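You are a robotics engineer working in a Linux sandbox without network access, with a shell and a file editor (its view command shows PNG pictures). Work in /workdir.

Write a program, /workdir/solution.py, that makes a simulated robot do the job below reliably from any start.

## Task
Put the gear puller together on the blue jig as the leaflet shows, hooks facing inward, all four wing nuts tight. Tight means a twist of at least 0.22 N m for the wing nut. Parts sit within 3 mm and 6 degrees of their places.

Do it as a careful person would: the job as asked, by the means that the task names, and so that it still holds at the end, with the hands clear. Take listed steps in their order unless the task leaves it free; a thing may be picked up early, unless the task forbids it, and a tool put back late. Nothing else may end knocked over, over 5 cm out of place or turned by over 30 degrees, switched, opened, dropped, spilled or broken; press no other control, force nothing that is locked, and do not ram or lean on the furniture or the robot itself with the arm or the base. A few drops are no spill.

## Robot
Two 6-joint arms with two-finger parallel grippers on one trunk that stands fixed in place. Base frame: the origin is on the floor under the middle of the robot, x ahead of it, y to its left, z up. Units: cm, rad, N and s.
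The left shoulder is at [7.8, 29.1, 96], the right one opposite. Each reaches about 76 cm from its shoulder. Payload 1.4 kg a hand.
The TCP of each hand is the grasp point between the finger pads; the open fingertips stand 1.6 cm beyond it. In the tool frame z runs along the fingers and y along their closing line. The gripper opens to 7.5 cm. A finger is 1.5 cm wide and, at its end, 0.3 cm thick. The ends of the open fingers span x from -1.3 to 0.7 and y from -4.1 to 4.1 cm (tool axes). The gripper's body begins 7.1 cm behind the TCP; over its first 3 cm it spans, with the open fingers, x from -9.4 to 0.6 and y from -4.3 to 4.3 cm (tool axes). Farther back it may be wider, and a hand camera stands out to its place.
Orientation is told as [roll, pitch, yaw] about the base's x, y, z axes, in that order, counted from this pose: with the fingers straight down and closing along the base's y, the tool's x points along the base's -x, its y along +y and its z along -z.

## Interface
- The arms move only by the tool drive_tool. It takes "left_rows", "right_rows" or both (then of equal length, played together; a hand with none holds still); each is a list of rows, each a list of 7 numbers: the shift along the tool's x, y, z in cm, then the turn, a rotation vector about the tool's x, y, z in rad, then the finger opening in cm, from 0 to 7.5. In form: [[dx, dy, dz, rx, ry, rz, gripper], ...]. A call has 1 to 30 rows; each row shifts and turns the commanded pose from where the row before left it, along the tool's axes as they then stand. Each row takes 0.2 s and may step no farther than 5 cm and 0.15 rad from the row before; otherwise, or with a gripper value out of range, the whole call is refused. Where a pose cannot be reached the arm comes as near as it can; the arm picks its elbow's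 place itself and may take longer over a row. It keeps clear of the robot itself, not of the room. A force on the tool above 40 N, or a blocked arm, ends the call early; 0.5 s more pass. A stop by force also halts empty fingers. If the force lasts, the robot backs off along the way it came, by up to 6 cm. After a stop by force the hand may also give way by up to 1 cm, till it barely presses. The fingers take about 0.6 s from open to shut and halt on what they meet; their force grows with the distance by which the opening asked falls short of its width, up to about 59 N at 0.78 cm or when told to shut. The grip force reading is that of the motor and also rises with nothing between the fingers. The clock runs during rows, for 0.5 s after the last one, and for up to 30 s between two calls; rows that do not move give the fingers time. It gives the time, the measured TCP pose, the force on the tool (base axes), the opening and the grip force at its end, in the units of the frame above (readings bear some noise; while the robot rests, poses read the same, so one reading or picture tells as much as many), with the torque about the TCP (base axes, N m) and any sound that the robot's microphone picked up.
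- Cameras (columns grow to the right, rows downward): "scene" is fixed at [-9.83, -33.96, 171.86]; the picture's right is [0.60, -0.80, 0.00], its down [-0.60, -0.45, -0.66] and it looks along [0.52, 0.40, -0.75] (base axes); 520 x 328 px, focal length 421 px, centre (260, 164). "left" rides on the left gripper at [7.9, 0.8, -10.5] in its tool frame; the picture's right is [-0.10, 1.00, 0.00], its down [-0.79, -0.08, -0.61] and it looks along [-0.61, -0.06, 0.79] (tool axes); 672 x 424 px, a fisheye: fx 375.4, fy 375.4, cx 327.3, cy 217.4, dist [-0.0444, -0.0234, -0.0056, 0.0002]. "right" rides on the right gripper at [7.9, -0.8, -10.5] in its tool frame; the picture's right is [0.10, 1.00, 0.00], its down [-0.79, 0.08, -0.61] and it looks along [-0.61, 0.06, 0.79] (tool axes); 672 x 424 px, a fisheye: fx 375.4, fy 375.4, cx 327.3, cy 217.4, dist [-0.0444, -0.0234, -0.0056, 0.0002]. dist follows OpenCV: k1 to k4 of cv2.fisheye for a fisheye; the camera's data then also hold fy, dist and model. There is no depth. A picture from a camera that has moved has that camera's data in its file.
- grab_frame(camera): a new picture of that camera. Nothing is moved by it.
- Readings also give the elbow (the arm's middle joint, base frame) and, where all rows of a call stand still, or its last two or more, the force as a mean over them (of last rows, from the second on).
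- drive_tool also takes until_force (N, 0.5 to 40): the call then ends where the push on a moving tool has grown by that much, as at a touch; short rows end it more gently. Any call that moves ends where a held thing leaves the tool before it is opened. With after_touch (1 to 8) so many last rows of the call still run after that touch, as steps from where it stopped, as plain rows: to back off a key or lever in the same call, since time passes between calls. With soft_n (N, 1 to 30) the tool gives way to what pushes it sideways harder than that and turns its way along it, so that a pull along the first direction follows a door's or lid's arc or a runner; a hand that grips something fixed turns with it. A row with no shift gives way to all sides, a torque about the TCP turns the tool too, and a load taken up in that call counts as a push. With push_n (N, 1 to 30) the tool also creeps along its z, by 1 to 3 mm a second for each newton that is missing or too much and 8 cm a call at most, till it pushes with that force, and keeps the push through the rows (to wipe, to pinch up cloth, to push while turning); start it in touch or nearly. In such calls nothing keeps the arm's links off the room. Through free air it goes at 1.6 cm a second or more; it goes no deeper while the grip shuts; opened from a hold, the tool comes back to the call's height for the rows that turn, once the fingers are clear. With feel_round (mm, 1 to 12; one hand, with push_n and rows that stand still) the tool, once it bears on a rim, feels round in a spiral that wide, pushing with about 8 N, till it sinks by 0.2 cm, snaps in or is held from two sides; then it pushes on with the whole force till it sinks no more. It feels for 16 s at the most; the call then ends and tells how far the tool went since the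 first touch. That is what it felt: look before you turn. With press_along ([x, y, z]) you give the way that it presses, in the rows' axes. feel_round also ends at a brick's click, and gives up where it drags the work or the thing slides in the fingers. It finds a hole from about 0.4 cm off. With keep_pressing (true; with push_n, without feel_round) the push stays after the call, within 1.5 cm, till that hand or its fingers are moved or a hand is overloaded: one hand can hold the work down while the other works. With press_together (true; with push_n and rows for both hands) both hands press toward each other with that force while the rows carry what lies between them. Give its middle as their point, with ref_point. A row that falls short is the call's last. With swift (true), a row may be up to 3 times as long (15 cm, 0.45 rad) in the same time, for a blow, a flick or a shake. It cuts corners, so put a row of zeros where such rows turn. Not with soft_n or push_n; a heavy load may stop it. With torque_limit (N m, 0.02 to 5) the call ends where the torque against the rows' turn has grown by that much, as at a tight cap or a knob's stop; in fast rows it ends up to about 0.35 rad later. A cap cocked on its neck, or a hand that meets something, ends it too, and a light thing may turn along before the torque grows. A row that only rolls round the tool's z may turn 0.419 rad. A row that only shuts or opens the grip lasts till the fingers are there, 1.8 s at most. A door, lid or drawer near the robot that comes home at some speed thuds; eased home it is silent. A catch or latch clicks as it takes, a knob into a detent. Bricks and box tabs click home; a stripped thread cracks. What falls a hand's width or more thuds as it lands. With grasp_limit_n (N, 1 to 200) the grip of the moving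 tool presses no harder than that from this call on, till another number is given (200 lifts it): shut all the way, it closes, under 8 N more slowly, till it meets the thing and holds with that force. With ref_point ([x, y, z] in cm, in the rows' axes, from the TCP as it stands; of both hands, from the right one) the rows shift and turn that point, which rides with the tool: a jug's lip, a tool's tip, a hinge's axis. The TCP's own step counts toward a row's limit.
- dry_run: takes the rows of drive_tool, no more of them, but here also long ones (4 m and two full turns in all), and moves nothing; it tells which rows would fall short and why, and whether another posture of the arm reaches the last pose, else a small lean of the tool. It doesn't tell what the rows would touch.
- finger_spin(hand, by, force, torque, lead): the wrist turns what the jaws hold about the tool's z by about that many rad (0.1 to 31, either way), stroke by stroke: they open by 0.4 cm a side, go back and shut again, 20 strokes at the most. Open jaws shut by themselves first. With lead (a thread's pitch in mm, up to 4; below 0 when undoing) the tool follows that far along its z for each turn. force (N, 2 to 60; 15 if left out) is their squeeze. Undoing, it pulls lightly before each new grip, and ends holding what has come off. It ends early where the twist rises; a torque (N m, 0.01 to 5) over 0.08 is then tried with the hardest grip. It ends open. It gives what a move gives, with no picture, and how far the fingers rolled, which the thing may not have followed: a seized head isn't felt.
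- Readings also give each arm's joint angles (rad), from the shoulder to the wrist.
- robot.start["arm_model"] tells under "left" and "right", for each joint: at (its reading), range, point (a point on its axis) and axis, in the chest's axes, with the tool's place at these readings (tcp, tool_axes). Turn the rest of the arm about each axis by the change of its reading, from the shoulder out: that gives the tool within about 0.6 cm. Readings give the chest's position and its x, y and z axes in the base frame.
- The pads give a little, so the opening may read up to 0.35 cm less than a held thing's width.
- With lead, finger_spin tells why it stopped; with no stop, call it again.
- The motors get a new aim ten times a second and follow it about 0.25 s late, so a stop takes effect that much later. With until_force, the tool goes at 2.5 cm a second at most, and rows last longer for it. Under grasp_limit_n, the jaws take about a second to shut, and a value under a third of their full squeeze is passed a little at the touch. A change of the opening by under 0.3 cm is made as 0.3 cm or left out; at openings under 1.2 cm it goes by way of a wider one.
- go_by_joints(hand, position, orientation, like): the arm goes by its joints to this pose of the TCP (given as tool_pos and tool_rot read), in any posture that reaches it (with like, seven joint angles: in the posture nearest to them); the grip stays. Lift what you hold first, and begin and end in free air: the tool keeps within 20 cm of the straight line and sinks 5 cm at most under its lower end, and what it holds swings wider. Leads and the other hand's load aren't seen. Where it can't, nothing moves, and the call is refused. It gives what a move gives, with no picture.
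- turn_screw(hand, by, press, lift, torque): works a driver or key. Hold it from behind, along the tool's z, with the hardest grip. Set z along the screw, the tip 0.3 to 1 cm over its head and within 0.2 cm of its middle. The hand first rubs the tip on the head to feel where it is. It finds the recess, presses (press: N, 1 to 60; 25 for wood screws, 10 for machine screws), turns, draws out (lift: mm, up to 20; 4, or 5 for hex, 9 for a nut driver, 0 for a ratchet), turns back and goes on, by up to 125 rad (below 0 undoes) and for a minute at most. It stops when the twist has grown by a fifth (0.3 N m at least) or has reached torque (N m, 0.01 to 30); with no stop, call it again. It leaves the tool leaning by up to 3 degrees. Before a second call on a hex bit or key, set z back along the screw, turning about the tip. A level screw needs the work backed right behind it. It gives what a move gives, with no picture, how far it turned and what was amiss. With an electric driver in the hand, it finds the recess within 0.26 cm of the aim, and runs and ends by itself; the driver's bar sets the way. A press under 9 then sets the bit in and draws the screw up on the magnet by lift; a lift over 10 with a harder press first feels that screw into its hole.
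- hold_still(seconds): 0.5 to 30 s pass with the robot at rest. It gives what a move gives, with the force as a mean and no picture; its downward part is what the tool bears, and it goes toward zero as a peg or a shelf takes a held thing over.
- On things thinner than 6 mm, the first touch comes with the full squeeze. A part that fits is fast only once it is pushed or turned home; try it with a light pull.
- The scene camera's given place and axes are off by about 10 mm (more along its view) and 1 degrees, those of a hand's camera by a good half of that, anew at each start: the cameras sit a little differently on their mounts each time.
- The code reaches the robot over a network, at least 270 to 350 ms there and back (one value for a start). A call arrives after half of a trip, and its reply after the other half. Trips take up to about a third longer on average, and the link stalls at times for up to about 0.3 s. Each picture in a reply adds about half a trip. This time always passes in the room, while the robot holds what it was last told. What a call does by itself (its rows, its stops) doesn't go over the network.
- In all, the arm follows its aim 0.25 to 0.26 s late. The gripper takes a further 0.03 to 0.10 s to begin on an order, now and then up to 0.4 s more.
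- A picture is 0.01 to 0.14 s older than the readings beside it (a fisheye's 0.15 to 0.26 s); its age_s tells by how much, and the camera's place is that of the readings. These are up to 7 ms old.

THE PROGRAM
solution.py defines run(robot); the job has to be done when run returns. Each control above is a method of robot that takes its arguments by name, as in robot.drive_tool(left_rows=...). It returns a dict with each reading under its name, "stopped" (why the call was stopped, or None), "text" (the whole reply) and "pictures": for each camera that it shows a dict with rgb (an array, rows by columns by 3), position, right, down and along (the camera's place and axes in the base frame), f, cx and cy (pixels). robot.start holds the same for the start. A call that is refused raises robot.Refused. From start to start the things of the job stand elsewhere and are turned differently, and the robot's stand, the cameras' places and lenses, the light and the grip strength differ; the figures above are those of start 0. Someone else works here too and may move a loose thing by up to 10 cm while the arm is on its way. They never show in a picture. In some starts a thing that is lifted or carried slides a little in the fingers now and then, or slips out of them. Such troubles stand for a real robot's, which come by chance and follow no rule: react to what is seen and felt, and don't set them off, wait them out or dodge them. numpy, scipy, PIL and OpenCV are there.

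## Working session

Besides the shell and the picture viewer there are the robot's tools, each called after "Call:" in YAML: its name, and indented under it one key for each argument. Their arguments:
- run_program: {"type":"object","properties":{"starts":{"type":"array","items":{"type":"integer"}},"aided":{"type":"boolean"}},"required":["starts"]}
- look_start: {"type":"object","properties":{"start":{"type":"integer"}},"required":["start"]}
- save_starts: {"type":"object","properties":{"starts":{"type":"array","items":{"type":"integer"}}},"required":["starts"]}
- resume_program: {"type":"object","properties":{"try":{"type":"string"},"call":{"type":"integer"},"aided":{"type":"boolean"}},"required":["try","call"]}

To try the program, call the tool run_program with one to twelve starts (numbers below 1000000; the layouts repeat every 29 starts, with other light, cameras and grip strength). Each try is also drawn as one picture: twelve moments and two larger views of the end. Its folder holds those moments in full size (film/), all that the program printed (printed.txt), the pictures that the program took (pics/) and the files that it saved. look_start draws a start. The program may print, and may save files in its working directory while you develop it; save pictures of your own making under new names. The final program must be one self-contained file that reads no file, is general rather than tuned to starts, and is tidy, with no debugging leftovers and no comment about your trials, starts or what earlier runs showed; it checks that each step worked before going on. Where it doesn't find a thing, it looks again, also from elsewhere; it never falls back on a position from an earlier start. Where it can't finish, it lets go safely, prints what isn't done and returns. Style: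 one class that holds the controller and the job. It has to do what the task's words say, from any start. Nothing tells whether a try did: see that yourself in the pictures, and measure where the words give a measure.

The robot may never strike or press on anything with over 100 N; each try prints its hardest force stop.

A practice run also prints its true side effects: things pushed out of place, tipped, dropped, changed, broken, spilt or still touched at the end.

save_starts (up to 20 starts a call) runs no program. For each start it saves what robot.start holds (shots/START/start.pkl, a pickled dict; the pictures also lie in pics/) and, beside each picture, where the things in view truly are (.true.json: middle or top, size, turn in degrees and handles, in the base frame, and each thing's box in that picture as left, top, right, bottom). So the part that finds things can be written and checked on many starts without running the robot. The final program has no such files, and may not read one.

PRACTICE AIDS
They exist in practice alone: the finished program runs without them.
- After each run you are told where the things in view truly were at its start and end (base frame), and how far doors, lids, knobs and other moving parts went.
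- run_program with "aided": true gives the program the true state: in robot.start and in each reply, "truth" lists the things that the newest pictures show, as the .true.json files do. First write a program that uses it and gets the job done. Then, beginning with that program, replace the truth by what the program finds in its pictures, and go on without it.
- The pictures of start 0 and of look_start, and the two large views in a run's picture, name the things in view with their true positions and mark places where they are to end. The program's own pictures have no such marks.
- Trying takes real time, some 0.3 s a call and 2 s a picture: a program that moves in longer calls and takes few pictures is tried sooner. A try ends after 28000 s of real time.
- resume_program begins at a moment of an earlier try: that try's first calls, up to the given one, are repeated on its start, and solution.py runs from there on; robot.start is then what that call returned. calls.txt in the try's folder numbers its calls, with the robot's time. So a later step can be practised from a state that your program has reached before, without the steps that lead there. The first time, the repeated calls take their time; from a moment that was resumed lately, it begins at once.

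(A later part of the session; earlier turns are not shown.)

Call:
run_program:
  starts: [66,68,71,73,82,83,61,67,85,76,77]

```text
start 66: the program ran to its end; ended at 2092 s after 1118 calls; force stops 0; side effects: none; picture: runs/034_start66/film.png
truly, at the start (base frame, cm): puller yoke middle [54.9, 29.6, 76.7], turned 95.0 degrees; puller jaw middle [46.3, 48.5, 75.5], turned -179.0 degrees; puller jaw middle [75.2, 44.0, 75.3], turned 98.0 degrees; link bolt middle [54.7, 14.8, 77.0], turned -121.0 degrees; puller link middle [65.3, -7.0, 75.9], turned 0.0 degrees; brass washer middle [49.7, -7.1, 75.8], turned -90.0 degrees; link bolt middle [38.8, 11.5, 76.0], turned -177.0 degrees; puller link middle [65.3, -12.8, 75.9], turned 0.0 degrees; brass washer middle [49.7, -12.9, 75.8], turned -90.0 degrees; link bolt middle [63.0, -34.9, 76.0], turned 89.0 degrees; puller link middle [65.4, -18.6, 75.9], turned 0.0 degrees; brass washer middle [49.8, -18.7, 75.8], turned -90.0 degrees; link bolt middle [44.2, -1.0, 74.7], turned 114.0 degrees; puller link middle [65.4, -24.4, 75.9], turned 0.0 degrees; brass washer middle [49.8, -24.5, 75.8], turned -90.0 degrees; wing nut middle [40.0, 7.2, 75.1], turned -176.0 degrees
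truly, at the end (base frame, cm): puller yoke middle [56.9, 18.0, 77.4], turned 0.0 degrees; puller jaw middle [49.8, 10.2, 77.4], turned -179.0 degrees; puller jaw middle [64.1, 10.2, 77.4], turned -1.0 degrees; link bolt middle [61.0, 21.0, 77.6], turned -120.0 degrees; puller link middle [51.1, 18.0, 78.2], turned 57.0 degrees; puller link middle [62.9, 18.0, 76.5], turned 124.0 degrees; puller link middle [62.8, 18.0, 78.2], turned -57.0 degrees; brass washer middle [61.0, 21.0, 78.6], turned -53.0 degrees; wing nut middle [40.0, 7.2, 75.1], turned -176.0 degrees; wing nut middle [41.4, -7.4, 76.0], turned -82.0 degrees; wing nut middle [50.9, -36.2, 75.1], turned 74.0 degrees; wing nut middle [37.0, -27.4, 75.1], turned -90.0 degrees; yoke board middle [57.2, 48.4, 75.1], turned -89.0 degrees
Not finished, because no way was found to bring a washer to its place. Still to be fitted: washer, washer, nut, nut, nut, nut.

start 68: the program ran to its end; ended at 2547 s after 1289 calls; force stops 1, the hardest at 40 N; side effects: none; picture: runs/034_start68/film.png
truly, at the start (base frame, cm): puller yoke middle [55.2, 27.3, 76.8], turned -102.0 degrees; puller jaw middle [37.5, 23.8, 75.5], turned -175.0 degrees; puller jaw middle [48.9, 7.7, 74.6], turned 88.0 degrees; link bolt middle [68.8, -9.0, 76.0], turned 112.0 degrees; puller link middle [55.9, -36.1, 75.9], turned -3.0 degrees; brass washer middle [40.3, -35.4, 75.8], turned -93.0 degrees; link bolt middle [34.3, -21.3, 76.0], turned -8.0 degrees; puller link middle [55.6, -41.9, 75.9], turned -3.0 degrees; brass washer middle [40.0, -41.2, 75.8], turned -93.0 degrees; link bolt middle [43.2, -28.5, 76.0], turned 50.0 degrees; puller link middle [55.3, -47.7, 75.9], turned -3.0 degrees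; brass washer middle [39.7, -47.0, 75.8], turned -93.0 degrees; link bolt middle [49.5, -14.6, 77.0], turned -67.0 degrees; puller link middle [55.0, -53.5, 75.9], turned -3.0 degrees; brass washer middle [39.5, -52.8, 75.8], turned -93.0 degrees; wing nut middle [65.9, -24.4, 75.1], turned -74.0 degrees
truly, at the end (base frame, cm): puller yoke middle [52.0, -7.0, 77.4], turned -1.0 degrees; puller jaw middle [44.9, -14.8, 77.4], turned -179.0 degrees; puller jaw middle [59.2, -14.8, 77.4], turned 0.0 degrees; link bolt middle [44.2, -9.9, 77.6], turned 175.0 degrees; puller link middle [46.1, -6.9, 76.5], turned 57.0 degrees; brass washer middle [56.0, -4.0, 78.6], turned 32.0 degrees; link bolt middle [48.0, -4.0, 77.6], turned -65.0 degrees; puller link middle [57.9, -6.9, 76.5], turned 122.0 degrees; brass washer middle [48.0, -4.0, 78.6], turned 30.0 degrees; link bolt middle [56.0, -4.0, 77.6], turned 55.0 degrees; puller link middle [57.9, -7.0, 78.2], turned 123.0 degrees; brass washer middle [44.2, -9.9, 78.6], turned 28.0 degrees; link bolt middle [59.8, -9.9, 77.6], turned -64.0 degrees; puller link middle [46.1, -6.9, 78.2], turned 57.0 degrees; brass washer middle [59.8, -10.0, 78.6], turned 17.0 degrees; wing nut middle [44.2, -9.9, 79.8], turned -112.0 degrees

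start 71: the program ran to its end; ended at 3909 s after 1787 calls; force stops 0; side effects: pu nut1 is still touched; picture: runs/034_start71/film.png
truly, at the start (base frame, cm): puller yoke middle [40.5, 11.9, 76.7], turned -54.0 degrees; puller jaw middle [31.3, 35.7, 75.5], turned 177.0 degrees; puller jaw middle [38.6, 35.3, 75.5], turned -3.0 degrees; link bolt middle [39.0, -47.5, 74.7], turned 4.0 degrees; puller link middle [48.4, -23.3, 75.9], turned 0.0 degrees; brass washer middle [32.8, -23.3, 75.8], turned -90.0 degrees; link bolt middle [32.4, -49.7, 76.0], turned 177.0 degrees; puller link middle [48.4, -29.1, 75.9], turned 0.0 degrees; brass washer middle [32.8, -29.1, 75.8], turned -90.0 degrees; link bolt middle [40.9, -50.2, 76.0], turned -165.0 degrees; puller link middle [48.4, -34.9, 75.9], turned 0.0 degrees; brass washer middle [32.8, -34.9, 75.8], turned -90.0 degrees; link bolt middle [35.7, -55.2, 76.0], turned -6.0 degrees; puller link middle [48.4, -40.7, 75.9], turned 0.0 degrees; brass washer middle [32.8, -40.7, 75.8], turned -90.0 degrees; wing nut middle [23.0, -10.3, 75.1], turned 39.0 degrees
truly, at the end (base frame, cm): puller yoke middle [42.0, 3.0, 77.4], turned 0.0 degrees; puller jaw middle [34.7, -4.8, 77.4], turned 180.0 degrees; puller jaw middle [49.2, -4.7, 77.4], turned -1.0 degrees; link bolt middle [34.2, 0.1, 77.6], turned 175.0 degrees; brass washer middle [49.8, 0.1, 78.6], turned 30.0 degrees; link bolt middle [46.0, 6.0, 77.6], turned 175.0 degrees; puller link middle [47.9, 3.1, 76.5], turned 122.0 degrees; brass washer middle [38.0, 6.0, 78.6], turned -31.0 degrees; link bolt middle [49.8, 0.1, 77.6], turned -124.0 degrees; puller link middle [36.0, 3.0, 78.2], turned 57.0 degrees; brass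 washer middle [34.2, 0.1, 78.6], turned 30.0 degrees; link bolt middle [38.0, 6.0, 77.6], turned 55.0 degrees; puller link middle [47.9, 3.1, 78.2], turned 123.0 degrees; brass washer middle [46.0, 6.0, 78.6], turned -147.0 degrees; wing nut middle [46.0, 6.0, 79.8], turned 8.0 degrees; wing nut middle [34.1, 0.1, 80.6], turned -77.0 degrees
crashed

start 73: the program ran to its end; ended at 2066 s after 969 calls; force stops 0; side effects: none; picture: runs/034_start73/film.png
truly, at the start (base frame, cm): puller yoke middle [60.6, 16.6, 75.6], turned 121.0 degrees; puller jaw middle [29.2, 15.3, 75.5], turned 179.0 degrees; puller jaw middle [31.1, -7.3, 75.6], turned -92.0 degrees; link bolt middle [19.8, -51.4, 76.0], turned -3.0 degrees; puller link middle [48.4, -43.3, 75.9], turned 0.0 degrees; brass washer middle [32.8, -43.3, 75.8], turned -90.0 degrees; link bolt middle [24.7, -29.8, 76.0], turned 140.0 degrees; puller link middle [48.4, -49.1, 75.9], turned 0.0 degrees; brass washer middle [32.8, -49.1, 75.8], turned -90.0 degrees; link bolt middle [26.0, -20.5, 76.0], turned 99.0 degrees; puller link middle [48.4, -54.9, 75.9], turned 0.0 degrees; brass washer middle [32.8, -54.9, 75.8], turned -90.0 degrees; link bolt middle [63.6, -49.9, 76.0], turned -93.0 degrees; puller link middle [48.4, -60.7, 75.9], turned 0.0 degrees; brass washer middle [32.8, -60.7, 75.8], turned -90.0 degrees; wing nut middle [29.1, -16.2, 75.1], turned 163.0 degrees
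truly, at the end (base frame, cm): puller yoke middle [42.0, -16.9, 77.4], turned 0.0 degrees; puller jaw middle [34.8, -24.7, 77.4], turned -179.0 degrees; puller jaw middle [49.2, -24.7, 77.4], turned 0.0 degrees; link bolt middle [38.0, -14.0, 77.6], turned 55.0 degrees; puller link middle [47.9, -16.9, 76.5], turned -58.0 degrees; brass washer middle [49.8, -19.9, 78.6], turned 16.0 degrees; link bolt middle [46.0, -14.0, 77.6], turned -125.0 degrees; puller link middle [36.1, -16.9, 76.5], turned 57.0 degrees; brass washer middle [46.0, -14.0, 78.6], turned 17.0 degrees; link bolt middle [49.8, -19.9, 77.6], turned -4.0 degrees; puller link middle [47.9, -17.0, 78.2], turned -57.0 degrees; brass washer middle [38.0, -14.0, 78.6], turned 27.0 degrees; link bolt middle [34.2, -19.9, 77.6], turned 175.0 degrees; puller link middle [36.1, -16.9, 78.2], turned 57.0 degrees; brass washer middle [34.1, -19.9, 78.6], turned 15.0 degrees; wing nut middle [46.0, -14.0, 79.8], turned -25.0 degrees

start 82: the program ran to its end; ended at 2783 s after 1382 calls; force stops 0; side effects: none; picture: runs/034_start82/film.png
truly, at the start (base frame, cm): puller yoke middle [54.9, 38.4, 76.7], turned -32.0 degrees; puller jaw middle [33.0, 40.2, 75.5], turned -176.0 degrees; puller jaw middle [41.6, 14.2, 75.6], turned -47.0 degrees; link bolt middle [47.0, -2.7, 77.0], turned 96.0 degrees; puller link middle [53.4, -18.3, 75.9], turned 0.0 degrees; brass washer middle [37.8, -18.3, 75.8], turned -90.0 degrees; link bolt middle [24.9, -40.9, 76.0], turned 19.0 degrees; puller link middle [53.4, -24.1, 75.9], turned 0.0 degrees; brass washer middle [37.8, -24.1, 75.8], turned -90.0 degrees; link bolt middle [29.8, -19.8, 76.9], turned -149.0 degrees; puller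 link middle [53.4, -29.9, 75.9], turned 0.0 degrees; brass washer middle [37.8, -29.9, 75.8], turned -90.0 degrees; link bolt middle [31.0, -26.6, 76.9], turned 151.0 degrees; puller link middle [53.4, -35.7, 75.9], turned 0.0 degrees; brass washer middle [37.8, -35.7, 75.8], turned -90.0 degrees; wing nut middle [27.5, 6.6, 75.1], turned 168.0 degrees
truly, at the end (base frame, cm): puller yoke middle [47.0, 7.9, 77.4], turned 0.0 degrees; puller jaw middle [39.8, 0.2, 77.4], turned -180.0 degrees; puller jaw middle [54.2, 0.2, 77.4], turned 0.0 degrees; link bolt middle [54.8, 5.1, 77.6], turned 116.0 degrees; brass washer middle [54.8, 5.1, 78.6], turned -49.0 degrees; link bolt middle [39.2, 5.1, 77.6], turned -5.0 degrees; puller link middle [52.9, 8.0, 78.2], turned 123.0 degrees; brass washer middle [43.0, 11.0, 78.6], turned -139.0 degrees; link bolt middle [51.0, 11.0, 77.6], turned -125.0 degrees; puller link middle [52.9, 8.0, 76.5], turned 122.0 degrees; brass washer middle [39.2, 5.1, 78.6], turned 45.0 degrees; link bolt middle [43.0, 11.0, 77.6], turned 55.0 degrees; puller link middle [41.1, 8.0, 78.2], turned 57.0 degrees; brass washer middle [51.0, 10.9, 78.6], turned 63.0 degrees; wing nut middle [43.0, 11.0, 79.8], turned -85.0 degrees; wing nut middle [54.8, 5.1, 79.8], turned -126.0 degrees

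start 83: the program ran to its end; ended at 2653 s after 1317 calls; force stops 0; side effects: none; picture: runs/034_start83/film.png
truly, at the start (base frame, cm): puller yoke middle [66.5, 35.3, 76.6], turned 170.0 degrees; puller jaw middle [44.1, 24.2, 75.5], turned -180.0 degrees; puller jaw middle [60.0, 0.6, 75.6], turned 4.0 degrees; link bolt middle [60.4, -57.3, 74.7], turned -93.0 degrees; puller link middle [58.4, -33.3, 75.9], turned 0.0 degrees; brass washer middle [42.8, -33.3, 75.8], turned -90.0 degrees; link bolt middle [32.6, -22.0, 76.0], turned -98.0 degrees; puller link middle [58.4, -39.1, 75.9], turned 0.0 degrees; brass washer middle [42.8, -39.1, 75.8], turned -90.0 degrees; link bolt middle [34.0, -59.2, 76.0], turned -148.0 degrees; puller link middle [58.4, -44.9, 75.9], turned 0.0 degrees; brass washer middle [42.8, -44.9, 75.8], turned -90.0 degrees; link bolt middle [49.5, -14.3, 77.0], turned -88.0 degrees; puller link middle [58.4, -50.7, 75.9], turned 0.0 degrees; brass washer middle [42.8, -50.7, 75.8], turned -90.0 degrees; wing nut middle [37.1, -7.8, 75.1], turned 0.0 degrees
truly, at the end (base frame, cm): puller yoke middle [52.0, -7.0, 77.4], turned 0.0 degrees; puller jaw middle [44.7, -14.8, 77.4], turned 179.0 degrees; puller jaw middle [59.2, -14.8, 77.4], turned 0.0 degrees; link bolt middle [44.2, -9.9, 77.6], turned -65.0 degrees; puller link middle [46.1, -7.0, 76.5], turned 57.0 degrees; brass washer middle [48.0, -4.0, 78.6], turned 15.0 degrees; link bolt middle [56.0, -4.0, 77.6], turned -5.0 degrees; puller link middle [57.9, -7.0, 76.5], turned 123.0 degrees; brass washer middle [44.2, -9.9, 78.6], turned 30.0 degrees; link bolt middle [48.0, -4.0, 77.6], turned -65.0 degrees; puller link middle [57.9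, -7.0, 78.2], turned 123.0 degrees; brass washer middle [56.0, -4.0, 78.6], turned 24.0 degrees; link bolt middle [59.8, -9.9, 77.6], turned -65.0 degrees; puller link middle [46.1, -6.9, 78.2], turned 57.0 degrees; brass washer middle [59.8, -9.9, 78.6], turned 15.0 degrees; wing nut middle [59.8, -9.9, 79.8], turned 98.0 degrees

start 61: the program ran to its end; ended at 2003 s after 1015 calls; force stops 0; side effects: none; picture: runs/034_start61/film.png
truly, at the start (base frame, cm): puller yoke middle [55.5, 47.8, 75.7], turned 96.0 degrees; puller jaw middle [29.9, 34.6, 75.5], turned 178.0 degrees; puller jaw middle [37.2, 34.3, 75.5], turned -2.0 degrees; link bolt middle [25.3, -34.4, 76.0], turned 16.0 degrees; puller link middle [57.1, -19.8, 75.9], turned -3.0 degrees; brass washer middle [41.5, -18.9, 75.8], turned -93.0 degrees; link bolt middle [61.6, -11.2, 76.0], turned -57.0 degrees; puller link middle [56.8, -25.6, 75.9], turned -3.0 degrees; brass washer middle [41.2, -24.7, 75.8], turned -93.0 degrees; link bolt middle [48.7, 7.2, 77.0], turned 98.0 degrees; puller link middle [56.5, -31.4, 75.9], turned -3.0 degrees; brass washer middle [40.9, -30.5, 75.8], turned -93.0 degrees; link bolt middle [67.5, -33.7, 76.0], turned 150.0 degrees; puller link middle [56.1, -37.2, 75.9], turned -3.0 degrees; brass washer middle [40.6, -36.3, 75.8], turned -93.0 degrees; wing nut middle [28.2, -27.5, 75.1], turned 111.0 degrees
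truly, at the end (base frame, cm): puller yoke middle [47.0, 8.0, 77.4], turned 0.0 degrees; puller jaw middle [39.7, 0.2, 77.4], turned 180.0 degrees; puller jaw middle [54.2, 0.3, 77.4], turned 0.0 degrees; brass washer middle [54.1, 6.9, 78.6], turned -61.0 degrees; puller link middle [52.9, 8.0, 76.5], turned 123.0 degrees; brass washer middle [54.8, 5.1, 78.7], turned -46.0 degrees; puller link middle [41.1, 8.0, 78.2], turned 56.0 degrees; puller link middle [53.0, 8.0, 78.2], turned 123.0 degrees; brass washer middle [51.0, 11.0, 78.6], turned 43.0 degrees; wing nut middle [28.2, -27.5, 75.1], turned 111.0 degrees; wing nut middle [44.5, -12.4, 74.7], turned 177.0 degrees; wing nut middle [43.3, -45.4, 75.1], turned -2.0 degrees; wing nut middle [30.6, -5.5, 75.1], turned 33.0 degrees; yoke board middle [40.8, 34.0, 75.1], turned -92.0 degrees; small parts board middle [47.4, -28.0, 74.8], turned -93.0 degrees
Not finished, because no way was found to bring a washer to its place. Still to be fitted: washer, washer, nut, nut, nut, nut.

start 67: the program ran to its end; ended at 2679 s after 1346 calls; force stops 0; side effects: none; picture: runs/034_start67/film.png
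truly, at the start (base frame, cm): puller yoke middle [63.3, 4.9, 76.4], turned -21.0 degrees; puller jaw middle [41.8, 25.2, 75.5], turned 179.0 degrees; puller jaw middle [49.1, 25.1, 75.5], turned -1.0 degrees; link bolt middle [46.8, -5.3, 77.0], turned -95.0 degrees; puller link middle [58.4, -28.3, 75.9], turned 0.0 degrees; brass washer middle [42.8, -28.3, 75.8], turned -90.0 degrees; link bolt middle [45.1, -57.4, 76.0], turned 108.0 degrees; puller link middle [58.4, -34.1, 75.9], turned 0.0 degrees; brass washer middle [42.8, -34.1, 75.8], turned -90.0 degrees; link bolt middle [65.9, -24.5, 76.0], turned 176.0 degrees; puller link middle [58.4, -39.9, 75.9], turned 0.0 degrees; brass washer middle [42.8, -39.9, 75.8], turned -90.0 degrees; link bolt middle [54.6, -19.4, 77.0], turned -98.0 degrees; puller link middle [58.4, -45.7, 75.9], turned 0.0 degrees; brass washer middle [42.8, -45.7, 75.8], turned -90.0 degrees; wing nut middle [33.7, -7.8, 75.1], turned -74.0 degrees
truly, at the end (base frame, cm): puller yoke middle [52.0, -2.0, 77.4], turned 0.0 degrees; puller jaw middle [44.8, -9.7, 77.4], turned -180.0 degrees; puller jaw middle [59.1, -9.7, 77.4], turned -1.0 degrees; link bolt middle [59.8, -4.9, 77.6], turned -64.0 degrees; puller link middle [46.0, -2.0, 76.5], turned 57.0 degrees; brass washer middle [48.0, 1.1, 78.6], turned -178.0 degrees; link bolt middle [44.2, -4.9, 77.6], turned 175.0 degrees; puller link middle [57.9, -1.9, 76.5], turned 123.0 degrees; brass washer middle [44.2, -4.9, 78.6], turned 32.0 degrees; link bolt middle [48.0, 1.0, 77.6], turned 175.0 degrees; puller link middle [46.1, -2.0, 78.2], turned 57.0 degrees; brass washer middle [56.0, 1.0, 78.6], turned 32.0 degrees; link bolt middle [56.0, 1.0, 77.6], turned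 -65.0 degrees; puller link middle [58.0, -2.0, 78.2], turned 123.0 degrees; brass washer middle [59.8, -4.9, 78.6], turned 14.0 degrees; wing nut middle [56.0, 1.0, 79.8], turned 54.0 degrees

start 85: the program ran to its end; ended at 2386 s after 1137 calls; force stops 0; side effects: none; picture: runs/034_start85/film.png
truly, at the start (base frame, cm): puller yoke middle [64.0, 46.7, 76.6], turned 85.0 degrees; puller jaw middle [37.9, 45.9, 75.5], turned -174.0 degrees; puller jaw middle [27.5, 34.2, 74.6], turned -3.0 degrees; link bolt middle [30.3, 18.0, 76.0], turned -170.0 degrees; puller link middle [58.2, -8.3, 75.9], turned 1.0 degrees; brass washer middle [42.6, -8.6, 75.8], turned -89.0 degrees; link bolt middle [52.8, 13.6, 77.0], turned 114.0 degrees; puller link middle [58.3, -14.1, 75.9], turned 1.0 degrees; brass washer middle [42.7, -14.4, 75.8], turned -89.0 degrees; link bolt middle [49.2, -2.0, 76.0], turned -28.0 degrees; puller link middle [58.4, -19.9, 75.9], turned 1.0 degrees; brass washer middle [42.8, -20.1, 75.8], turned -89.0 degrees; link bolt middle [63.9, 16.5, 76.0], turned 96.0 degrees; puller link middle [58.5, -25.7, 75.9], turned 1.0 degrees; brass washer middle [42.9, -25.9, 75.8], turned -89.0 degrees; wing nut middle [31.8, 4.0, 75.1], turned -5.0 degrees
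truly, at the end (base frame, cm): puller yoke middle [46.9, 18.0, 77.4], turned -1.0 degrees; puller jaw middle [39.7, 10.2, 77.4], turned 179.0 degrees; puller jaw middle [54.2, 10.2, 77.4], turned 0.0 degrees; link bolt middle [43.0, 21.0, 77.6], turned 175.0 degrees; puller link middle [41.1, 18.0, 76.5], turned 58.0 degrees; brass washer middle [54.9, 15.1, 78.6], turned -22.0 degrees; link bolt middle [54.8, 15.1, 77.6], turned 116.0 degrees; puller link middle [41.1, 18.0, 78.2], turned 58.0 degrees; brass washer middle [51.0, 21.0, 78.6], turned -29.0 degrees; link bolt middle [39.2, 15.1, 77.6], turned -5.0 degrees; puller link middle [52.9, 18.0, 78.2], turned 122.0 degrees; brass washer middle [43.0, 21.0, 78.6], turned 30.0 degrees; link bolt middle [51.0, 21.0, 77.6], turned 115.0 degrees; puller link middle [52.9, 18.1, 76.5], turned 123.0 degrees; brass washer middle [39.2, 15.1, 78.6], turned -106.0 degrees; wing nut middle [54.8, 15.1, 79.8], turned 97.0 degrees

start 76: the program ran to its end; ended at 2217 s after 1097 calls; force stops 0; side effects: none; picture: runs/034_start76/film.png
truly, at the start (base frame, cm): puller yoke middle [54.9, 42.2, 76.4], turned 6.0 degrees; puller jaw middle [33.1, 57.1, 75.5], turned 180.0 degrees; puller jaw middle [56.3, 66.2, 75.5], turned -70.0 degrees; link bolt middle [28.1, 24.2, 76.0], turned -92.0 degrees; puller link middle [56.4, 2.5, 75.9], turned -3.0 degrees; brass washer middle [40.8, 3.3, 75.8], turned -93.0 degrees; link bolt middle [32.5, 10.7, 76.0], turned -98.0 degrees; puller link middle [56.1, -3.3, 75.9], turned -3.0 degrees; brass washer middle [40.5, -2.5, 75.8], turned -93.0 degrees; link bolt middle [27.7, -19.6, 76.0], turned -31.0 degrees; puller link middle [55.8,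 -9.1, 75.9], turned -3.0 degrees; brass washer middle [40.2, -8.3, 75.8], turned -93.0 degrees; link bolt middle [65.9, -19.0, 76.0], turned 164.0 degrees; puller link middle [55.5, -14.9, 75.9], turned -3.0 degrees; brass washer middle [39.9, -14.1, 75.8], turned -93.0 degrees; wing nut middle [33.2, -7.2, 76.0], turned -22.0 degrees
truly, at the end (base frame, cm): puller yoke middle [46.9, 28.0, 77.4], turned -1.0 degrees; puller jaw middle [39.8, 20.3, 77.4], turned 180.0 degrees; puller jaw middle [54.2, 20.3, 77.4], turned 0.0 degrees; link bolt middle [51.0, 31.0, 77.6], turned -5.0 degrees; puller link middle [52.9, 28.0, 76.5], turned -58.0 degrees; brass washer middle [54.8, 25.1, 78.6], turned -1.0 degrees; link bolt middle [54.8, 25.1, 77.6], turned -65.0 degrees; puller link middle [41.1, 28.0, 76.5], turned 57.0 degrees; brass washer middle [51.0, 30.9, 78.6], turned 3.0 degrees; link bolt middle [43.0, 31.0, 77.6], turned 55.0 degrees; puller link middle [52.9, 28.0, 78.2], turned -57.0 degrees; brass washer middle [43.0, 31.0, 78.6], turned -16.0 degrees; link bolt middle [39.2, 25.1, 77.6], turned 175.0 degrees; puller link middle [41.1, 28.1, 78.2], turned -122.0 degrees; brass washer middle [39.2, 25.1, 78.6], turned 46.0 degrees; wing nut middle [51.0, 31.0, 79.8], turned 125.0 degrees

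start 77: the program ran to its end; ended at 2277 s after 1073 calls; force stops 0; side effects: none; picture: runs/034_start77/film.png
truly, at the start (base frame, cm): puller yoke middle [28.4, 40.9, 76.1], turned -59.0 degrees; puller jaw middle [30.2, 66.2, 75.5], turned 173.0 degrees; puller jaw middle [54.2, 52.9, 75.5], turned 176.0 degrees; link bolt middle [23.6, 17.5, 76.0], turned -20.0 degrees; puller link middle [48.4, 6.7, 75.9], turned 0.0 degrees; brass washer middle [32.8, 6.7, 75.8], turned -90.0 degrees; link bolt middle [58.7, 37.8, 76.0], turned 108.0 degrees; puller link middle [48.4, 0.9, 75.9], turned 0.0 degrees; brass washer middle [32.8, 0.9, 75.8], turned -90.0 degrees; link bolt middle [29.2, -20.2, 76.0], turned 79.0 degrees; puller link middle [48.4, -4.9, 75.9], turned 0.0 degrees; brass washer middle [32.8, -4.9, 75.8], turned -90.0 degrees; link bolt middle [59.5, -8.6, 76.0], turned 56.0 degrees; puller link middle [48.4, -10.7, 75.9], turned 0.0 degrees; brass washer middle [32.8, -10.7, 75.8], turned -90.0 degrees; wing nut middle [26.8, -16.9, 74.7], turned -172.0 degrees
truly, at the end (base frame, cm): puller yoke middle [42.0, 33.0, 77.4], turned 0.0 degrees; puller jaw middle [34.7, 25.2, 77.4], turned 179.0 degrees; puller jaw middle [49.2, 25.3, 77.4], turned -1.0 degrees; link bolt middle [46.0, 36.0, 77.6], turned -5.0 degrees; puller link middle [47.9, 33.1, 76.5], turned -58.0 degrees; brass washer middle [49.8, 30.1, 78.6], turned 0.0 degrees; link bolt middle [49.8, 30.1, 77.6], turned -65.0 degrees; puller link middle [36.1, 33.0, 76.5], turned 57.0 degrees; brass washer middle [46.0, 36.0, 78.6], turned 18.0 degrees; link bolt middle [38.0, 36.0, 77.6], turned -125.0 degrees; puller link middle [47.9, 33.1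, 78.2], turned -57.0 degrees; brass washer middle [38.0, 36.0, 78.6], turned 16.0 degrees; link bolt middle [34.2, 30.1, 77.6], turned 115.0 degrees; puller link middle [36.1, 33.0, 78.2], turned 58.0 degrees; brass washer middle [34.2, 30.1, 78.6], turned 0.0 degrees; wing nut middle [34.2, 30.1, 79.8], turned -71.0 degrees
```

```bash
cd /workdir; for s in 66 61 71 68 73 82 83 67 85 76 77; do echo "--- $s"; grep -E '!!|END|Error' runs/034_start$s/log.txt | cut -c1-150; done
```

```text
--- 66
383 !! trouble a link is not on its seat
!! 424 drive_tool stopped in row 8 (left hand): the arm was blocked; the commanded pose is now the measured one []
425 !! trouble the arm was stopped
475 !! trouble a jaw was missed
519 !! trouble a jaw was missed
739 !! trouble a washer would not go into its place
854 !! trouble a washer is not on its seat
!! 923 drive_tool stopped in row 2 (left hand): the held thing left the tool; the commanded pose is now the measured one []
924 !! trouble a washer slipped
!! 971 drive_tool stopped in row 4 (left hand): the held thing left the tool; the commanded pose is now the measured one []
972 !! trouble a washer slipped
999 !! trouble no way was found to bring a washer to its place
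1071 !! trouble no way was found to bring a washer to its place
1115 !! trouble no way was found to bring a washer to its place
END 2091.9 cpu 232.958362065 real 36.7
--- 61
467 !! trouble a washer is not on its seat
567 !! trouble a washer is not on its seat
588 !! trouble a washer is not where it was
599 !! trouble a washer is not where it was
618 !! trouble a washer is not where it was
639 !! trouble a washer is not where it was
667 !! trouble a washer is not where it was
680 !! trouble a washer is not where it was
790 !! trouble a washer would not go into its place
801 !! trouble a washer is not where it was
848 !! trouble a washer is not on its seat
899 !! trouble a washer is not on its seat
908 !! trouble no way was found to bring a washer to its place
960 !! trouble no way was found to bring a washer to its place
1012 !! trouble no way was found to bring a washer to its place
END 2003.1 cpu 282.685004257 real 36.6
--- 71
695 !! trouble a nut was missed
!! 786 drive_tool stopped in row 4 (left hand): the torque grew by the amount asked; the commanded pose is now the measured one []
!! 798 drive_tool None ["row 1 (row 1: the arm would meet the robot's body; short by 0.5 cm and 0.017 rad)"]
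799 !! trouble the arm was stopped
!! 877 drive_tool None ["row 1 (row 1: the arm would meet the robot's body; short by 0.8 cm and 0.017 rad)"]
878 !! trouble the arm was stopped
!! 900 drive_tool None ["row 1 (row 1: the arm would meet the robot's body; short by 0.8 cm and 0.017 rad)"]
901 !! trouble the arm was stopped
!! 976 drive_tool None ["row 1 (row 1: the arm would meet the robot's body; short by 0.4 cm and 0.017 rad)"]
977 !! trouble the arm was stopped
!! 1063 drive_tool None ["row 1 (row 1: the arm would meet the robot's body; short by 0.7 cm and 0.035 rad)"]
1064 !! trouble the arm was stopped
!! 1152 drive_tool None ["row 1 (row 1: the arm would meet the robot's body; short by 0.6 cm and 0.017 rad)"]
1153 !! trouble the arm was stopped
!! 1173 drive_tool None ["row 1 (row 1: the arm would meet the robot's body; short by 0.8 cm and 0.017 rad)"]
1174 !! trouble the arm was stopped
!! 1391 drive_tool stopped in row 13 (left hand): the torque grew by the amount asked; the commanded pose is now the measured one []
1571 !! trouble no way was found to bring a nut to its place
!! 1631 drive_tool None ["row 1 (row 1: the arm would meet the robot's body; short by 0.6 cm and 0.017 rad)"]
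1632 !! trouble the arm was stopped
1709 !! trouble no way was found to bring a nut to its place
    try: j.work(); say('END',j.now['time_s'],'cpu',time.process_time(),'real',round((time.time()-T_START)/60,1))
    if time.time()-T_START>LIMIT*60: raise TimeoutError('dev limit')
TimeoutError: dev limit
--- 68
!! 776 drive_tool stopped in row 17 (right hand): the torque grew by the amount asked; the commanded pose is now the measured one []
!! 793 drive_tool stopped in row 2 (right hand): the force on the tool passed its limit at 40 N (the readings are from after the stop); the commanded 
794 !! trouble the arm was stopped
!! 1030 drive_tool stopped in row 5 (right hand): the torque grew by the amount asked; the commanded pose is now the measured one []
!! 1176 drive_tool stopped in row 10 (right hand): the held thing left the tool; the commanded pose is now the measured one []
1177 !! trouble a nut slipped
!! 1279 drive_tool stopped in row 28 (right hand): the torque grew by the amount asked; the commanded pose is now the measured one []
END 2546.8 cpu 150.612938175 real 58.4
--- 73
408 !! trouble a washer is not on its seat
447 !! trouble a washer is not on its seat
!! 625 drive_tool stopped in row 7 (right hand): the torque grew by the amount asked; the commanded pose is now the measured one []
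END 2066.3 cpu 115.607522653 real 46.8
--- 82
212 !! trouble a bolt is not on its seat
673 !! trouble a nut is not on its bolt
744 !! trouble the fingers did not get round a nut
760 !! trouble the fingers did not get round a nut
!! 913 drive_tool stopped in row 10 (left hand): the torque grew by the amount asked; the commanded pose is now the measured one []
965 !! trouble a nut is not on its bolt
990 !! trouble the fingers did not get round a nut
1042 !! trouble the fingers did not get round a nut
1132 !! trouble a nut is not on its bolt
!! 1134 drive_tool stopped in row 21 (left hand): the arm was blocked; the commanded pose is now the measured one []
!! 1146 drive_tool stopped in row 3 (left hand): the torque grew by the amount asked; the commanded pose is now the measured one []
END 2782.4 cpu 135.916152149 real 66.1
--- 83
756 !! trouble the fingers did not get round a nut
!! 849 drive_tool stopped in row 10 (right hand): the torque grew by the amount asked; the commanded pose is now the measured one []
!! 1061 drive_tool stopped in row 10 (right hand): the torque grew by the amount asked; the commanded pose is now the measured one []
END 2652.7 cpu 168.563104379 real 64.6
--- 67
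!! 112 drive_tool stopped in row 8 (right hand): the arm was blocked; the commanded pose is now the measured one []
113 !! trouble the arm was stopped
!! 311 drive_tool stopped in row 8 (right hand): the arm was blocked; the commanded pose is now the measured one []
312 !! trouble the arm was stopped
!! 313 drive_tool stopped in row 10 (right hand): the arm was blocked; the commanded pose is now the measured one []
!! 315 drive_tool stopped in row 6 (right hand): the arm was blocked; the commanded pose is now the measured one []
404 !! trouble a jaw is not on its seat
!! 847 drive_tool stopped in row 14 (right hand): the torque grew by the amount asked; the commanded pose is now the measured one []
!! 1049 drive_tool stopped in row 9 (left hand): the torque grew by the amount asked; the commanded pose is now the measured one []
1165 !! trouble the fingers did not get round a nut
1207 !! trouble the fingers did not get round a nut
END 2678.4 cpu 138.096401599 real 64.0
--- 85
!! 702 drive_tool stopped in row 3 (left hand): the torque grew by the amount asked; the commanded pose is now the measured one []
!! 829 drive_tool stopped in row 8 (left hand): the torque grew by the amount asked; the commanded pose is now the measured one []
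END 2385.8 cpu 113.853488381 real 53.3
--- 76
!! 678 drive_tool stopped in row 7 (left hand): the torque grew by the amount asked; the commanded pose is now the measured one []
END 2216.9 cpu 125.325987981 real 49.5
--- 77
527 !! trouble a washer is not on its seat
!! 818 drive_tool stopped in row 7 (left hand): the torque grew by the amount asked; the commanded pose is now the measured one []
END 2276.9 cpu 124.087473493 real 50.3
```

View /workdir/runs/034_start66/film.png

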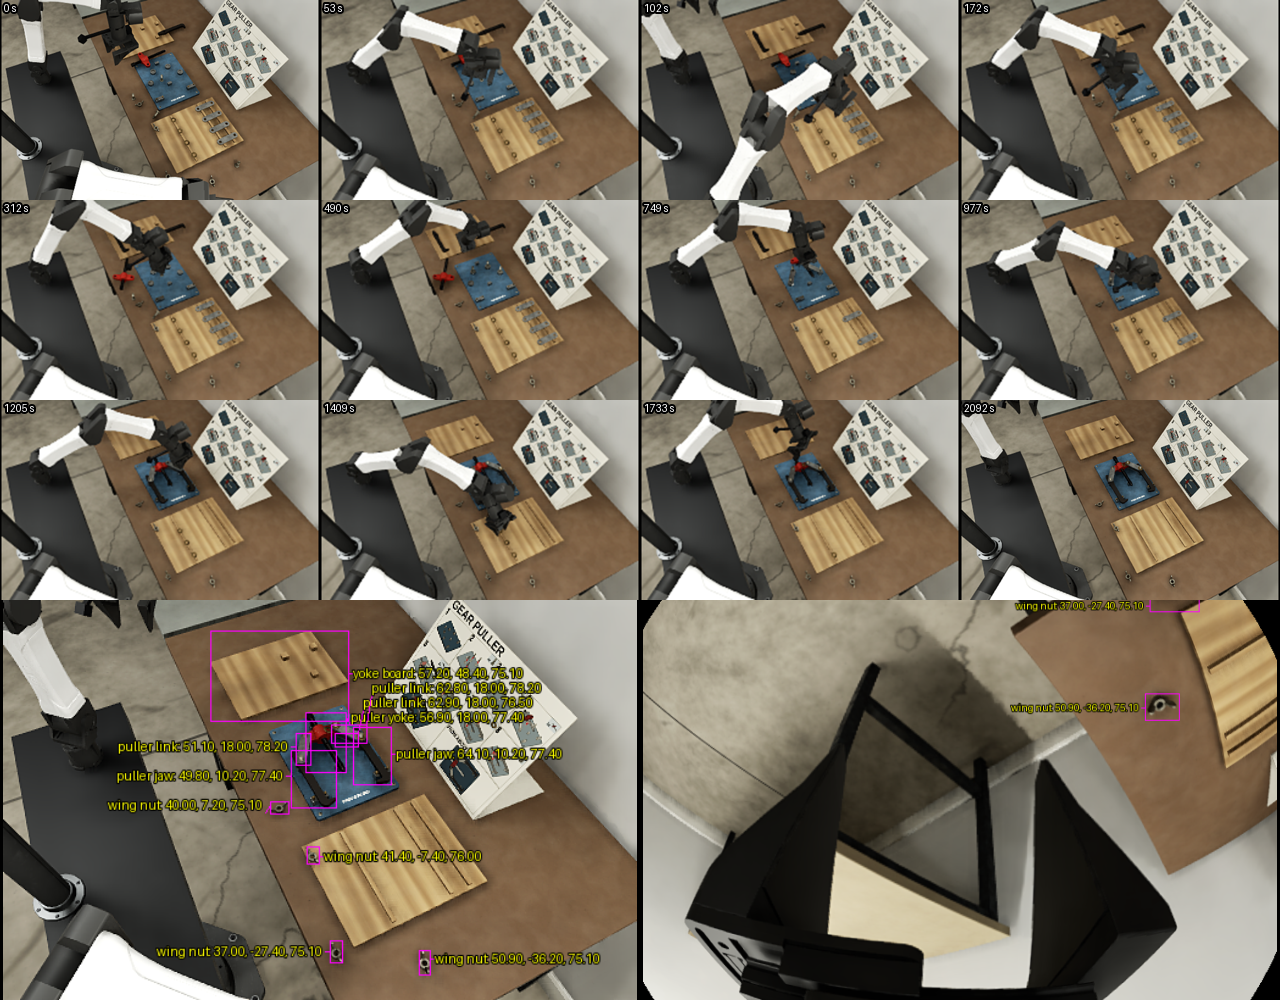

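```bash
cd /workdir; awk '/######## seat 11/{p=1} p' runs/034_start66/log.txt | grep -vE 'identify|review| jig |slot' | cut -c1-190 | head -230
```

```text
######## seat 11 washer t 1160.7 cpu 126 real 18.8
640 === move washer washer left True 3.91 [49.3, -7.1, 75.5] 35.07 2.20 1160.70
645 refit washer 0.77 [ -0.0  -5.3   0.1 | -0.1  -0.0  -0.0]
654 reach [  1.1   0.4   0.8 |  0.7  -0.4  -0.2]
655 shut 2.20 2.07 58.70
657 held washer 0.80 [ -0.4  -0.5   1.7 | -1.4   2.1   1.8] 2.07
661 held washer 0.71 [ -0.3   0.0  -0.2 | -0.3   0.4   0.4] 2.07
661 aimed [ -0.8   0.3  13.7 | -0.3   0.7   0.4]
662 tap [ -0.1  -0.4  10.0 | -0.3   0.6   0.1]
663 shaken [  0.4   0.0   9.9 |  0.1   0.5  -0.7]
667 aslant [ -9.1   1.6   4.5 | -2.8  -8.9   0.1]
668 dragged [ -8.7   0.7   3.2 | -2.5  -8.0  -0.0]
669 levelled [ -9.2   1.8   2.8 |  0.1  -0.1  -0.1]
672 held washer 0.76 [  0.0  -0.2   0.1 |  0.6   0.7   0.4] 2.07
675 aimed [ -0.5  -0.8  15.3 | -0.1   1.2  -0.3]
676 tap [  0.9   0.6   9.0 |  0.1   1.0   0.0]
677 shaken [  0.6   0.6   9.1 |  0.4   1.1  -0.5]
680 aslant [ -1.5  -4.8   9.0 | 10.7  -3.8  -0.3]
681 dragged [ -1.0  -2.7   8.0 | 11.0  -3.7  -1.0]
682 levelled [ -0.4  -3.9   8.3 |  0.2  -0.2  -0.3]
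685 held washer 0.78 [ -0.1  -0.1  -0.1 | -0.7  -0.5  -0.3] 2.07
688 aimed [  1.1  -0.1  14.2 |  0.2  -0.6   0.2]
689 tap [ -0.5  -1.5   9.1 |  0.3  -0.2  -0.1]
690 shaken [ -0.0   0.2   9.3 |  0.7  -0.2  -0.6]
693 aslant [ -3.4   2.8   9.3 | -3.1 -10.4   0.1]
694 dragged [ -3.4  -0.0   8.4 | -2.8  -9.6  -0.1]
695 levelled [  0.1   1.2   8.4 | -0.3  -0.7   0.1]
698 held washer 0.80 [  0.0  -0.1  -0.1 | -0.3  -0.0  -0.0] 2.07
698 aimed [  0.8   0.1  16.9 | -0.2   0.2  -0.0]
699 tap [ -1.7   0.6   8.4 |  0.2   1.1  -0.0]
700 shaken [ -1.0   2.0   8.6 |  0.5   1.0  -0.5]
704 aslant [ -1.7  -2.8   7.9 | 11.3  -3.1  -0.1]
705 dragged [ -1.4  -1.3   7.0 | 11.6  -3.0  -0.9]
706 levelled [  0.3  -3.7   7.2 |  0.4  -0.5  -0.4]
707 seat washer 0.36 [ -0.0  -0.1   7.8 |  0.2  -0.1   0.0] else (0.48, array([-0.01, -0.  ,  0.94, -0.18,  0.43, -0.01]))
710 held washer 0.81 [ -0.0  -0.1   0.0 | -0.0   0.2   0.1] 2.07
713 aimed [ -3.1  -1.8  16.4 |  1.1   0.9   0.1]
714 tap [  0.2   1.4   8.7 |  1.7   0.6   0.1]
715 shaken [  1.0   2.2   9.2 |  1.8   0.5  -0.2]
718 aslant [ -1.2   0.4   9.2 | 11.5  -2.9   0.2]
719 dragged [ -1.1  -0.1   8.2 | 11.7  -2.8  -0.8]
720 levelled [  0.8  -2.5   8.3 |  0.2  -0.5  -0.6]
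723 held washer 0.83 [  0.0  -0.1   0.0 | -0.8  -0.1   0.0] 2.07
724 aimed [  0.7  -0.0  15.9 |  0.5  -0.4   0.0]
725 tap [ -0.4   2.1   9.3 |  0.7   0.1   0.2]
726 shaken [ -0.6   1.2   9.2 |  1.0   0.1  -0.5]
729 aslant [ -3.3  -1.4   8.8 | -3.8 -10.6  -0.2]
730 dragged [ -1.8   0.1   8.4 | -3.7  -9.8  -0.0]
731 levelled [  2.5   0.0   8.2 | -0.8  -0.9  -0.1]
734 held washer 0.76 [  0.0  -0.1  -0.0 | -0.5  -0.2  -0.1] 2.07
736 aimed [ -0.4   1.5  16.7 | -0.2   0.1   0.1]
737 tap [  0.2  -2.2   7.9 | -1.1   0.3  -0.2]
738 seat washer 0.39 [ -0.0  -0.1   8.1 |  0.0  -0.2   0.0] else (0.56, array([ 0.01,  0.05,  0.93,  0.05,  0.8 , -0.02]))
739 !! trouble a washer would not go into its place
745 refit washer 0.00 [  0.0   0.0   0.0 |  0.0   0.0   0.0]
753 === move washer washer left True 4.20 [49.2, -12.9, 75.5] 40.09 2.20 1381.50
758 refit washer 0.72 [  0.6  -6.4   0.2 | -0.2  -0.0  -0.3]
765 reach [  0.2   0.2   0.6 |  0.4  -0.5   0.1]
766 shut 2.20 2.07 58.80
768 held washer 0.81 [ -0.3  -0.3   2.2 | -0.3   1.9   1.4] 2.07
772 held washer 0.78 [ -0.2   0.2   0.1 |  0.1   0.5   0.4] 2.07
775 aimed [  0.2   0.8  17.4 | -0.1   0.4  -0.0]
776 tap [  0.2   0.5  10.6 | -0.6   0.6  -0.1]
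777 shaken [  0.6   1.3  10.6 | -0.4   0.4  -0.6]
779 aslant [ -2.6  -1.7  10.6 |  7.7  -8.2   0.1]
780 dragged [ -1.3   0.6  10.3 |  8.3  -7.6  -0.3]
781 levelled [  0.1  -1.0  10.1 | -0.1  -0.4  -0.3]
784 held washer 0.82 [ -0.1   0.2   0.1 | -0.2  -0.1  -0.0] 2.07
785 aimed [ -1.4  -0.1  16.5 |  0.3   0.2   0.3]
786 tap [ -0.9   1.7  10.0 |  0.3   0.3   0.3]
787 shaken [ -1.3  -0.7  10.2 |  0.7   0.1  -0.7]
789 aslant [ -1.1   0.1  10.1 |  7.8  -8.3   0.3]
790 dragged [ -0.3   0.3   9.6 |  8.0  -7.7  -0.3]
791 levelled [ -0.2  -2.5   9.4 | -0.0  -0.0  -0.4]
794 held washer 0.80 [ -0.0   0.1   0.0 | -0.2  -0.2  -0.1] 2.07
795 aimed [  1.0  -0.1  14.7 |  0.2  -0.3   0.1]
796 tap [ -0.5  -0.2   9.6 |  0.4   0.1  -0.0]
797 shaken [ -0.5  -1.4   9.5 |  0.5  -0.0  -0.6]
801 aslant [ -2.2  -0.4   9.5 | -7.8  -7.4  -0.3]
802 dragged [ -0.0  -1.2   9.0 | -7.9  -6.4   0.2]
803 levelled [  2.5  -1.3   8.9 | -1.0  -0.3  -0.4]
806 held washer 0.75 [ -0.0   0.1   0.0 | -0.2  -0.1  -0.0] 2.07
806 aimed [ -0.4   1.4  16.4 | -0.3  -0.0  -0.3]
807 tap [ -2.3  -0.3   9.0 | -0.9   0.7  -0.3]
808 shaken [ -2.4  -0.7   9.1 | -0.6   0.5  -0.8]
812 aslant [ -2.0   0.3   9.0 | -7.8  -7.9  -0.1]
813 dragged [  0.3  -1.3   9.1 | -8.1  -7.2   0.3]
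814 levelled [  3.0  -2.1   8.6 | -1.1  -0.5  -0.3]
817 held washer 0.80 [ -0.2   0.1   0.1 | -0.3   0.5   0.4] 2.07
820 aimed [  0.3   1.4  16.8 |  0.1   0.6  -0.1]
821 tap [ -0.8  -3.4   9.4 | -0.7   0.8  -0.5]
822 shaken [ -0.7  -3.6   9.4 | -0.5   0.7  -0.8]
824 aslant [ -0.2  -0.3   9.4 |  7.5  -8.7   0.2]
825 dragged [  0.4   0.2   9.1 |  7.8  -8.0  -0.5]
826 levelled [  0.8  -3.0   8.6 | -0.0  -0.3  -0.6]
829 held washer 0.77 [  0.1   0.2  -0.0 |  0.7  -0.6  -0.5] 2.07
832 aimed [ -2.7  -2.6  14.5 |  0.3   0.9  -0.3]
833 tap [  0.6  -0.7   9.6 |  1.5   0.3   0.0]
834 shaken [  0.8   0.1   9.7 |  1.6   0.2  -0.5]
836 aslant [ -2.5   0.8   9.1 | -8.6  -7.2  -0.3]
837 dragged [ -1.6   0.1   8.7 | -8.6  -6.4   0.2]
838 levelled [  0.2   0.5   8.5 | -0.9  -0.6  -0.2]
841 held washer 0.81 [ -0.2   0.0   0.1 | -1.4   0.6   0.6] 2.07
844 aimed [  1.7   2.3  17.6 |  0.3  -0.5   0.1]
845 tap [ -0.4  -0.9   9.6 | -0.8   0.2  -0.4]
846 shaken [ -0.5  -1.9   9.6 | -0.7   0.1  -0.7]
848 aslant [ -1.3   2.0  10.0 | -8.0  -7.7   0.1]
849 dragged [  0.6  -2.4   9.2 | -8.3  -7.2   0.2]
850 levelled [  0.8  -3.3   3.2 | -0.5  -0.2  -0.4]
851 seat washer 0.52 [  0.0   0.0   7.6 |  0.1   0.2   0.0] else (0.79, array([-0.07, -0.06,  0.56,  0.01,  0.02, -0.  ]))
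854 seat washer 0.49 [  0.1   0.1   0.1 |  0.1   0.1   0.0] else (0.69, array([ 0.02,  0.01,  0.34, -0.02, -0.01, -0.  ]))
854 !! trouble a washer is not on its seat
862 seat washer 0.47 [ -0.0  -0.1   0.1 |  0.0   0.0   0.0] else (0.56, array([-0.07, -0.05,  0.32, -0.  , -0.  ,  0.  ]))
862 seat washer 0.47 [ -0.0  -0.1   0.1 |  0.0   0.0   0.0] else (0.56, array([-0.07, -0.05,  0.32, -0.  , -0.  ,  0.  ]))
862 === move washer washer left True 5.06 [64.2, 15.0, 78.7] 40.23 2.20 1597.90
865 refit washer 0.59 [  4.1   0.8   0.0 |  0.5  -0.2   0.2]
870 reach [  0.1  -0.0  -0.7 | -0.3  -0.1  -0.3]
871 shut 2.20 2.09 59.10
873 held washer 0.71 [  0.3  -0.1   1.5 | -0.2  -0.1   0.2] 2.09
877 held washer 0.76 [ -0.1  -0.1  -0.0 |  0.7   0.3  -0.5] 2.09
877 aimed [ -0.9   0.5  14.8 |  0.7   0.5  -0.5]
878 tap [  0.0  -0.2  12.5 |  0.2   0.3   0.1]
879 shaken [  0.2  -0.8  12.5 |  0.5   0.3  -0.3]
883 aslant [  0.7   1.1  12.6 |-12.2   0.4   0.0]
884 dragged [  1.2  -2.3   3.8 |-11.8   0.9   1.0]
885 levelled [  2.5  -2.2   0.6 |  0.0   0.1  -0.0]
886 seat washer 0.53 [  0.0  -0.0   5.3 |  0.1   0.1   0.0] else (0.64, array([-0.01, -0.07,  0.28, -0.01,  0.02, -0.  ]))
889 seat washer 0.49 [  0.0  -0.0   0.1 |  0.0   0.2  -0.0] else (0.65, array([-0.  , -0.03,  0.25, -0.03,  0.02, -0.  ]))
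STATE s12 889
######## seat 12 washer t 1644.2 cpu 147 real 30.1
889 === move washer washer left True 5.52 [49.3, -18.7, 75.5] 45.19 2.20 1644.20
892 refit washer 0.72 [  3.1  -9.0   0.3 | -0.3  -0.1  -0.7]
892 === move washer washer left True 6.87 [49.6, -19.6, 75.6] 45.51 2.20 1652.50
895 refit washer 0.72 [ -0.8   1.9   0.3 | -0.3  -0.1  -0.4]
900 reach [ -1.1   0.7   0.8 |  0.5  -0.2  -0.2]
901 shut 2.20 1.94 58.90
903 held washer 0.80 [  0.1  -0.7   4.1 | -0.8   0.6   0.6] 1.94
907 held washer 0.75 [ -0.4   0.1  -0.0 |  0.1   0.7   0.5] 1.92
909 aimed [ -0.4  -0.7  15.3 | -0.1   0.4  -0.3]
910 tap [  0.3   2.0  10.9 | -0.1   0.4   0.2]
911 shaken [  0.1   0.7  10.9 |  0.2   0.4  -0.3]
915 aslant [  3.0   0.3  10.8 |  0.9  12.0   0.1]
916 dragged [  2.2  -1.9   9.1 |  0.9  11.6  -0.1]
917 levelled [  5.8  -1.7   3.9 |  0.4  -0.5   0.1]
920 held washer 0.75 [ -0.2   0.1  -0.0 | -0.8  -0.6  -0.1] 1.90
922 aimed [ -1.0  -1.5  13.7 | -0.1  -0.9  -0.2]
!! 923 drive_tool stopped in row 2 (left hand): the held thing left the tool; the commanded pose is now the measured one []
924 !! trouble a washer slipped
932 seat washer 0.28 [ -0.2   0.2  -0.7 | -0.2  -0.2  -0.0] else (0.29, array([ 0.1 , -0.04,  0.83, -0.23, -0.38, -0.  ]))
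932 seat washer 0.28 [ -0.2   0.2  -0.7 | -0.2  -0.2  -0.0] else (0.29, array([ 0.1 , -0.04,  0.83, -0.23, -0.38, -0.  ]))
938 === move washer washer right False 8.11 [49.4, -24.6, 75.5] 5.03 2.20 1733.20
943 refit washer 0.67 [  0.7   0.5   0.1 |  0.0   0.0  -0.3]
951 reach [  0.4   1.5   2.0 | -0.0   1.0   0.1]
952 shut 2.20 2.06 59.40
954 held washer 0.81 [  0.8   1.6   0.5 |  1.7   0.1   1.7] 2.06
961 refit washer 0.67 [  1.3  -3.4  -0.1 | -0.0   0.0   0.7]
961 === move washer washer left True 2.54 [38.8, 0.7, 74.3] 25.00 2.20 1774.90
966 refit washer 0.72 [ -3.7   4.6  -0.2 |  0.1   0.1  -0.1]
969 reach [ -0.1  -0.9   1.1 | -0.0   0.0   0.3]
970 shut 2.20 2.04 58.80
!! 971 drive_tool stopped in row 4 (left hand): the held thing left the tool; the commanded pose is now the measured one []
972 !! trouble a washer slipped
980 === move washer washer left True 3.24 [38.5, 1.2, 74.0] 25.00 2.20 1810.20
983 refit washer 0.80 [  0.3   0.1  -0.1 |  0.0  -0.0  -0.2]
986 reach [ -1.1  -1.3   0.6 |  0.0  -0.5   0.3]
987 shut 2.20 2.04 59.30
989 held washer 0.75 [ -0.4  -0.4  -0.1 | -0.8   0.7   0.7] 2.04
993 held washer 0.70 [ -0.1  -0.3  -0.4 | -0.7  -0.2  -0.1] 2.04
993 aimed [ -0.0   0.4  14.5 |  0.6  -0.2   0.3]
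994 tap [  1.0   1.2   9.3 |  0.7  -0.2  -0.1]
995 shaken [  1.3   1.1   1.4 |  0.8   0.0  -0.2]
996 seat washer 0.45 [ -0.0   0.1   4.9 | -0.1   0.0   0.0] else (0.58, array([ 0.  , -0.01,  0.22, -0.03,  0.06, -0.  ]))
999 seat washer 0.73 [  0.2  -0.0   0.4 |  0.0  -0.1   0.0] else (0.74, array([-0.01,  0.  ,  0.15, -0.04,  0.08, -0.  ]))
STATE s13 999
######## seat 13 washer t 1843.9 cpu 165 real 32.8
999 !! trouble no way was found to bring a washer to its place
1071 !! trouble no way was found to bring a washer to its place
1115 !! trouble no way was found to bring a washer to its place
END 2091.9 cpu 232.958362065 real 36.7
```

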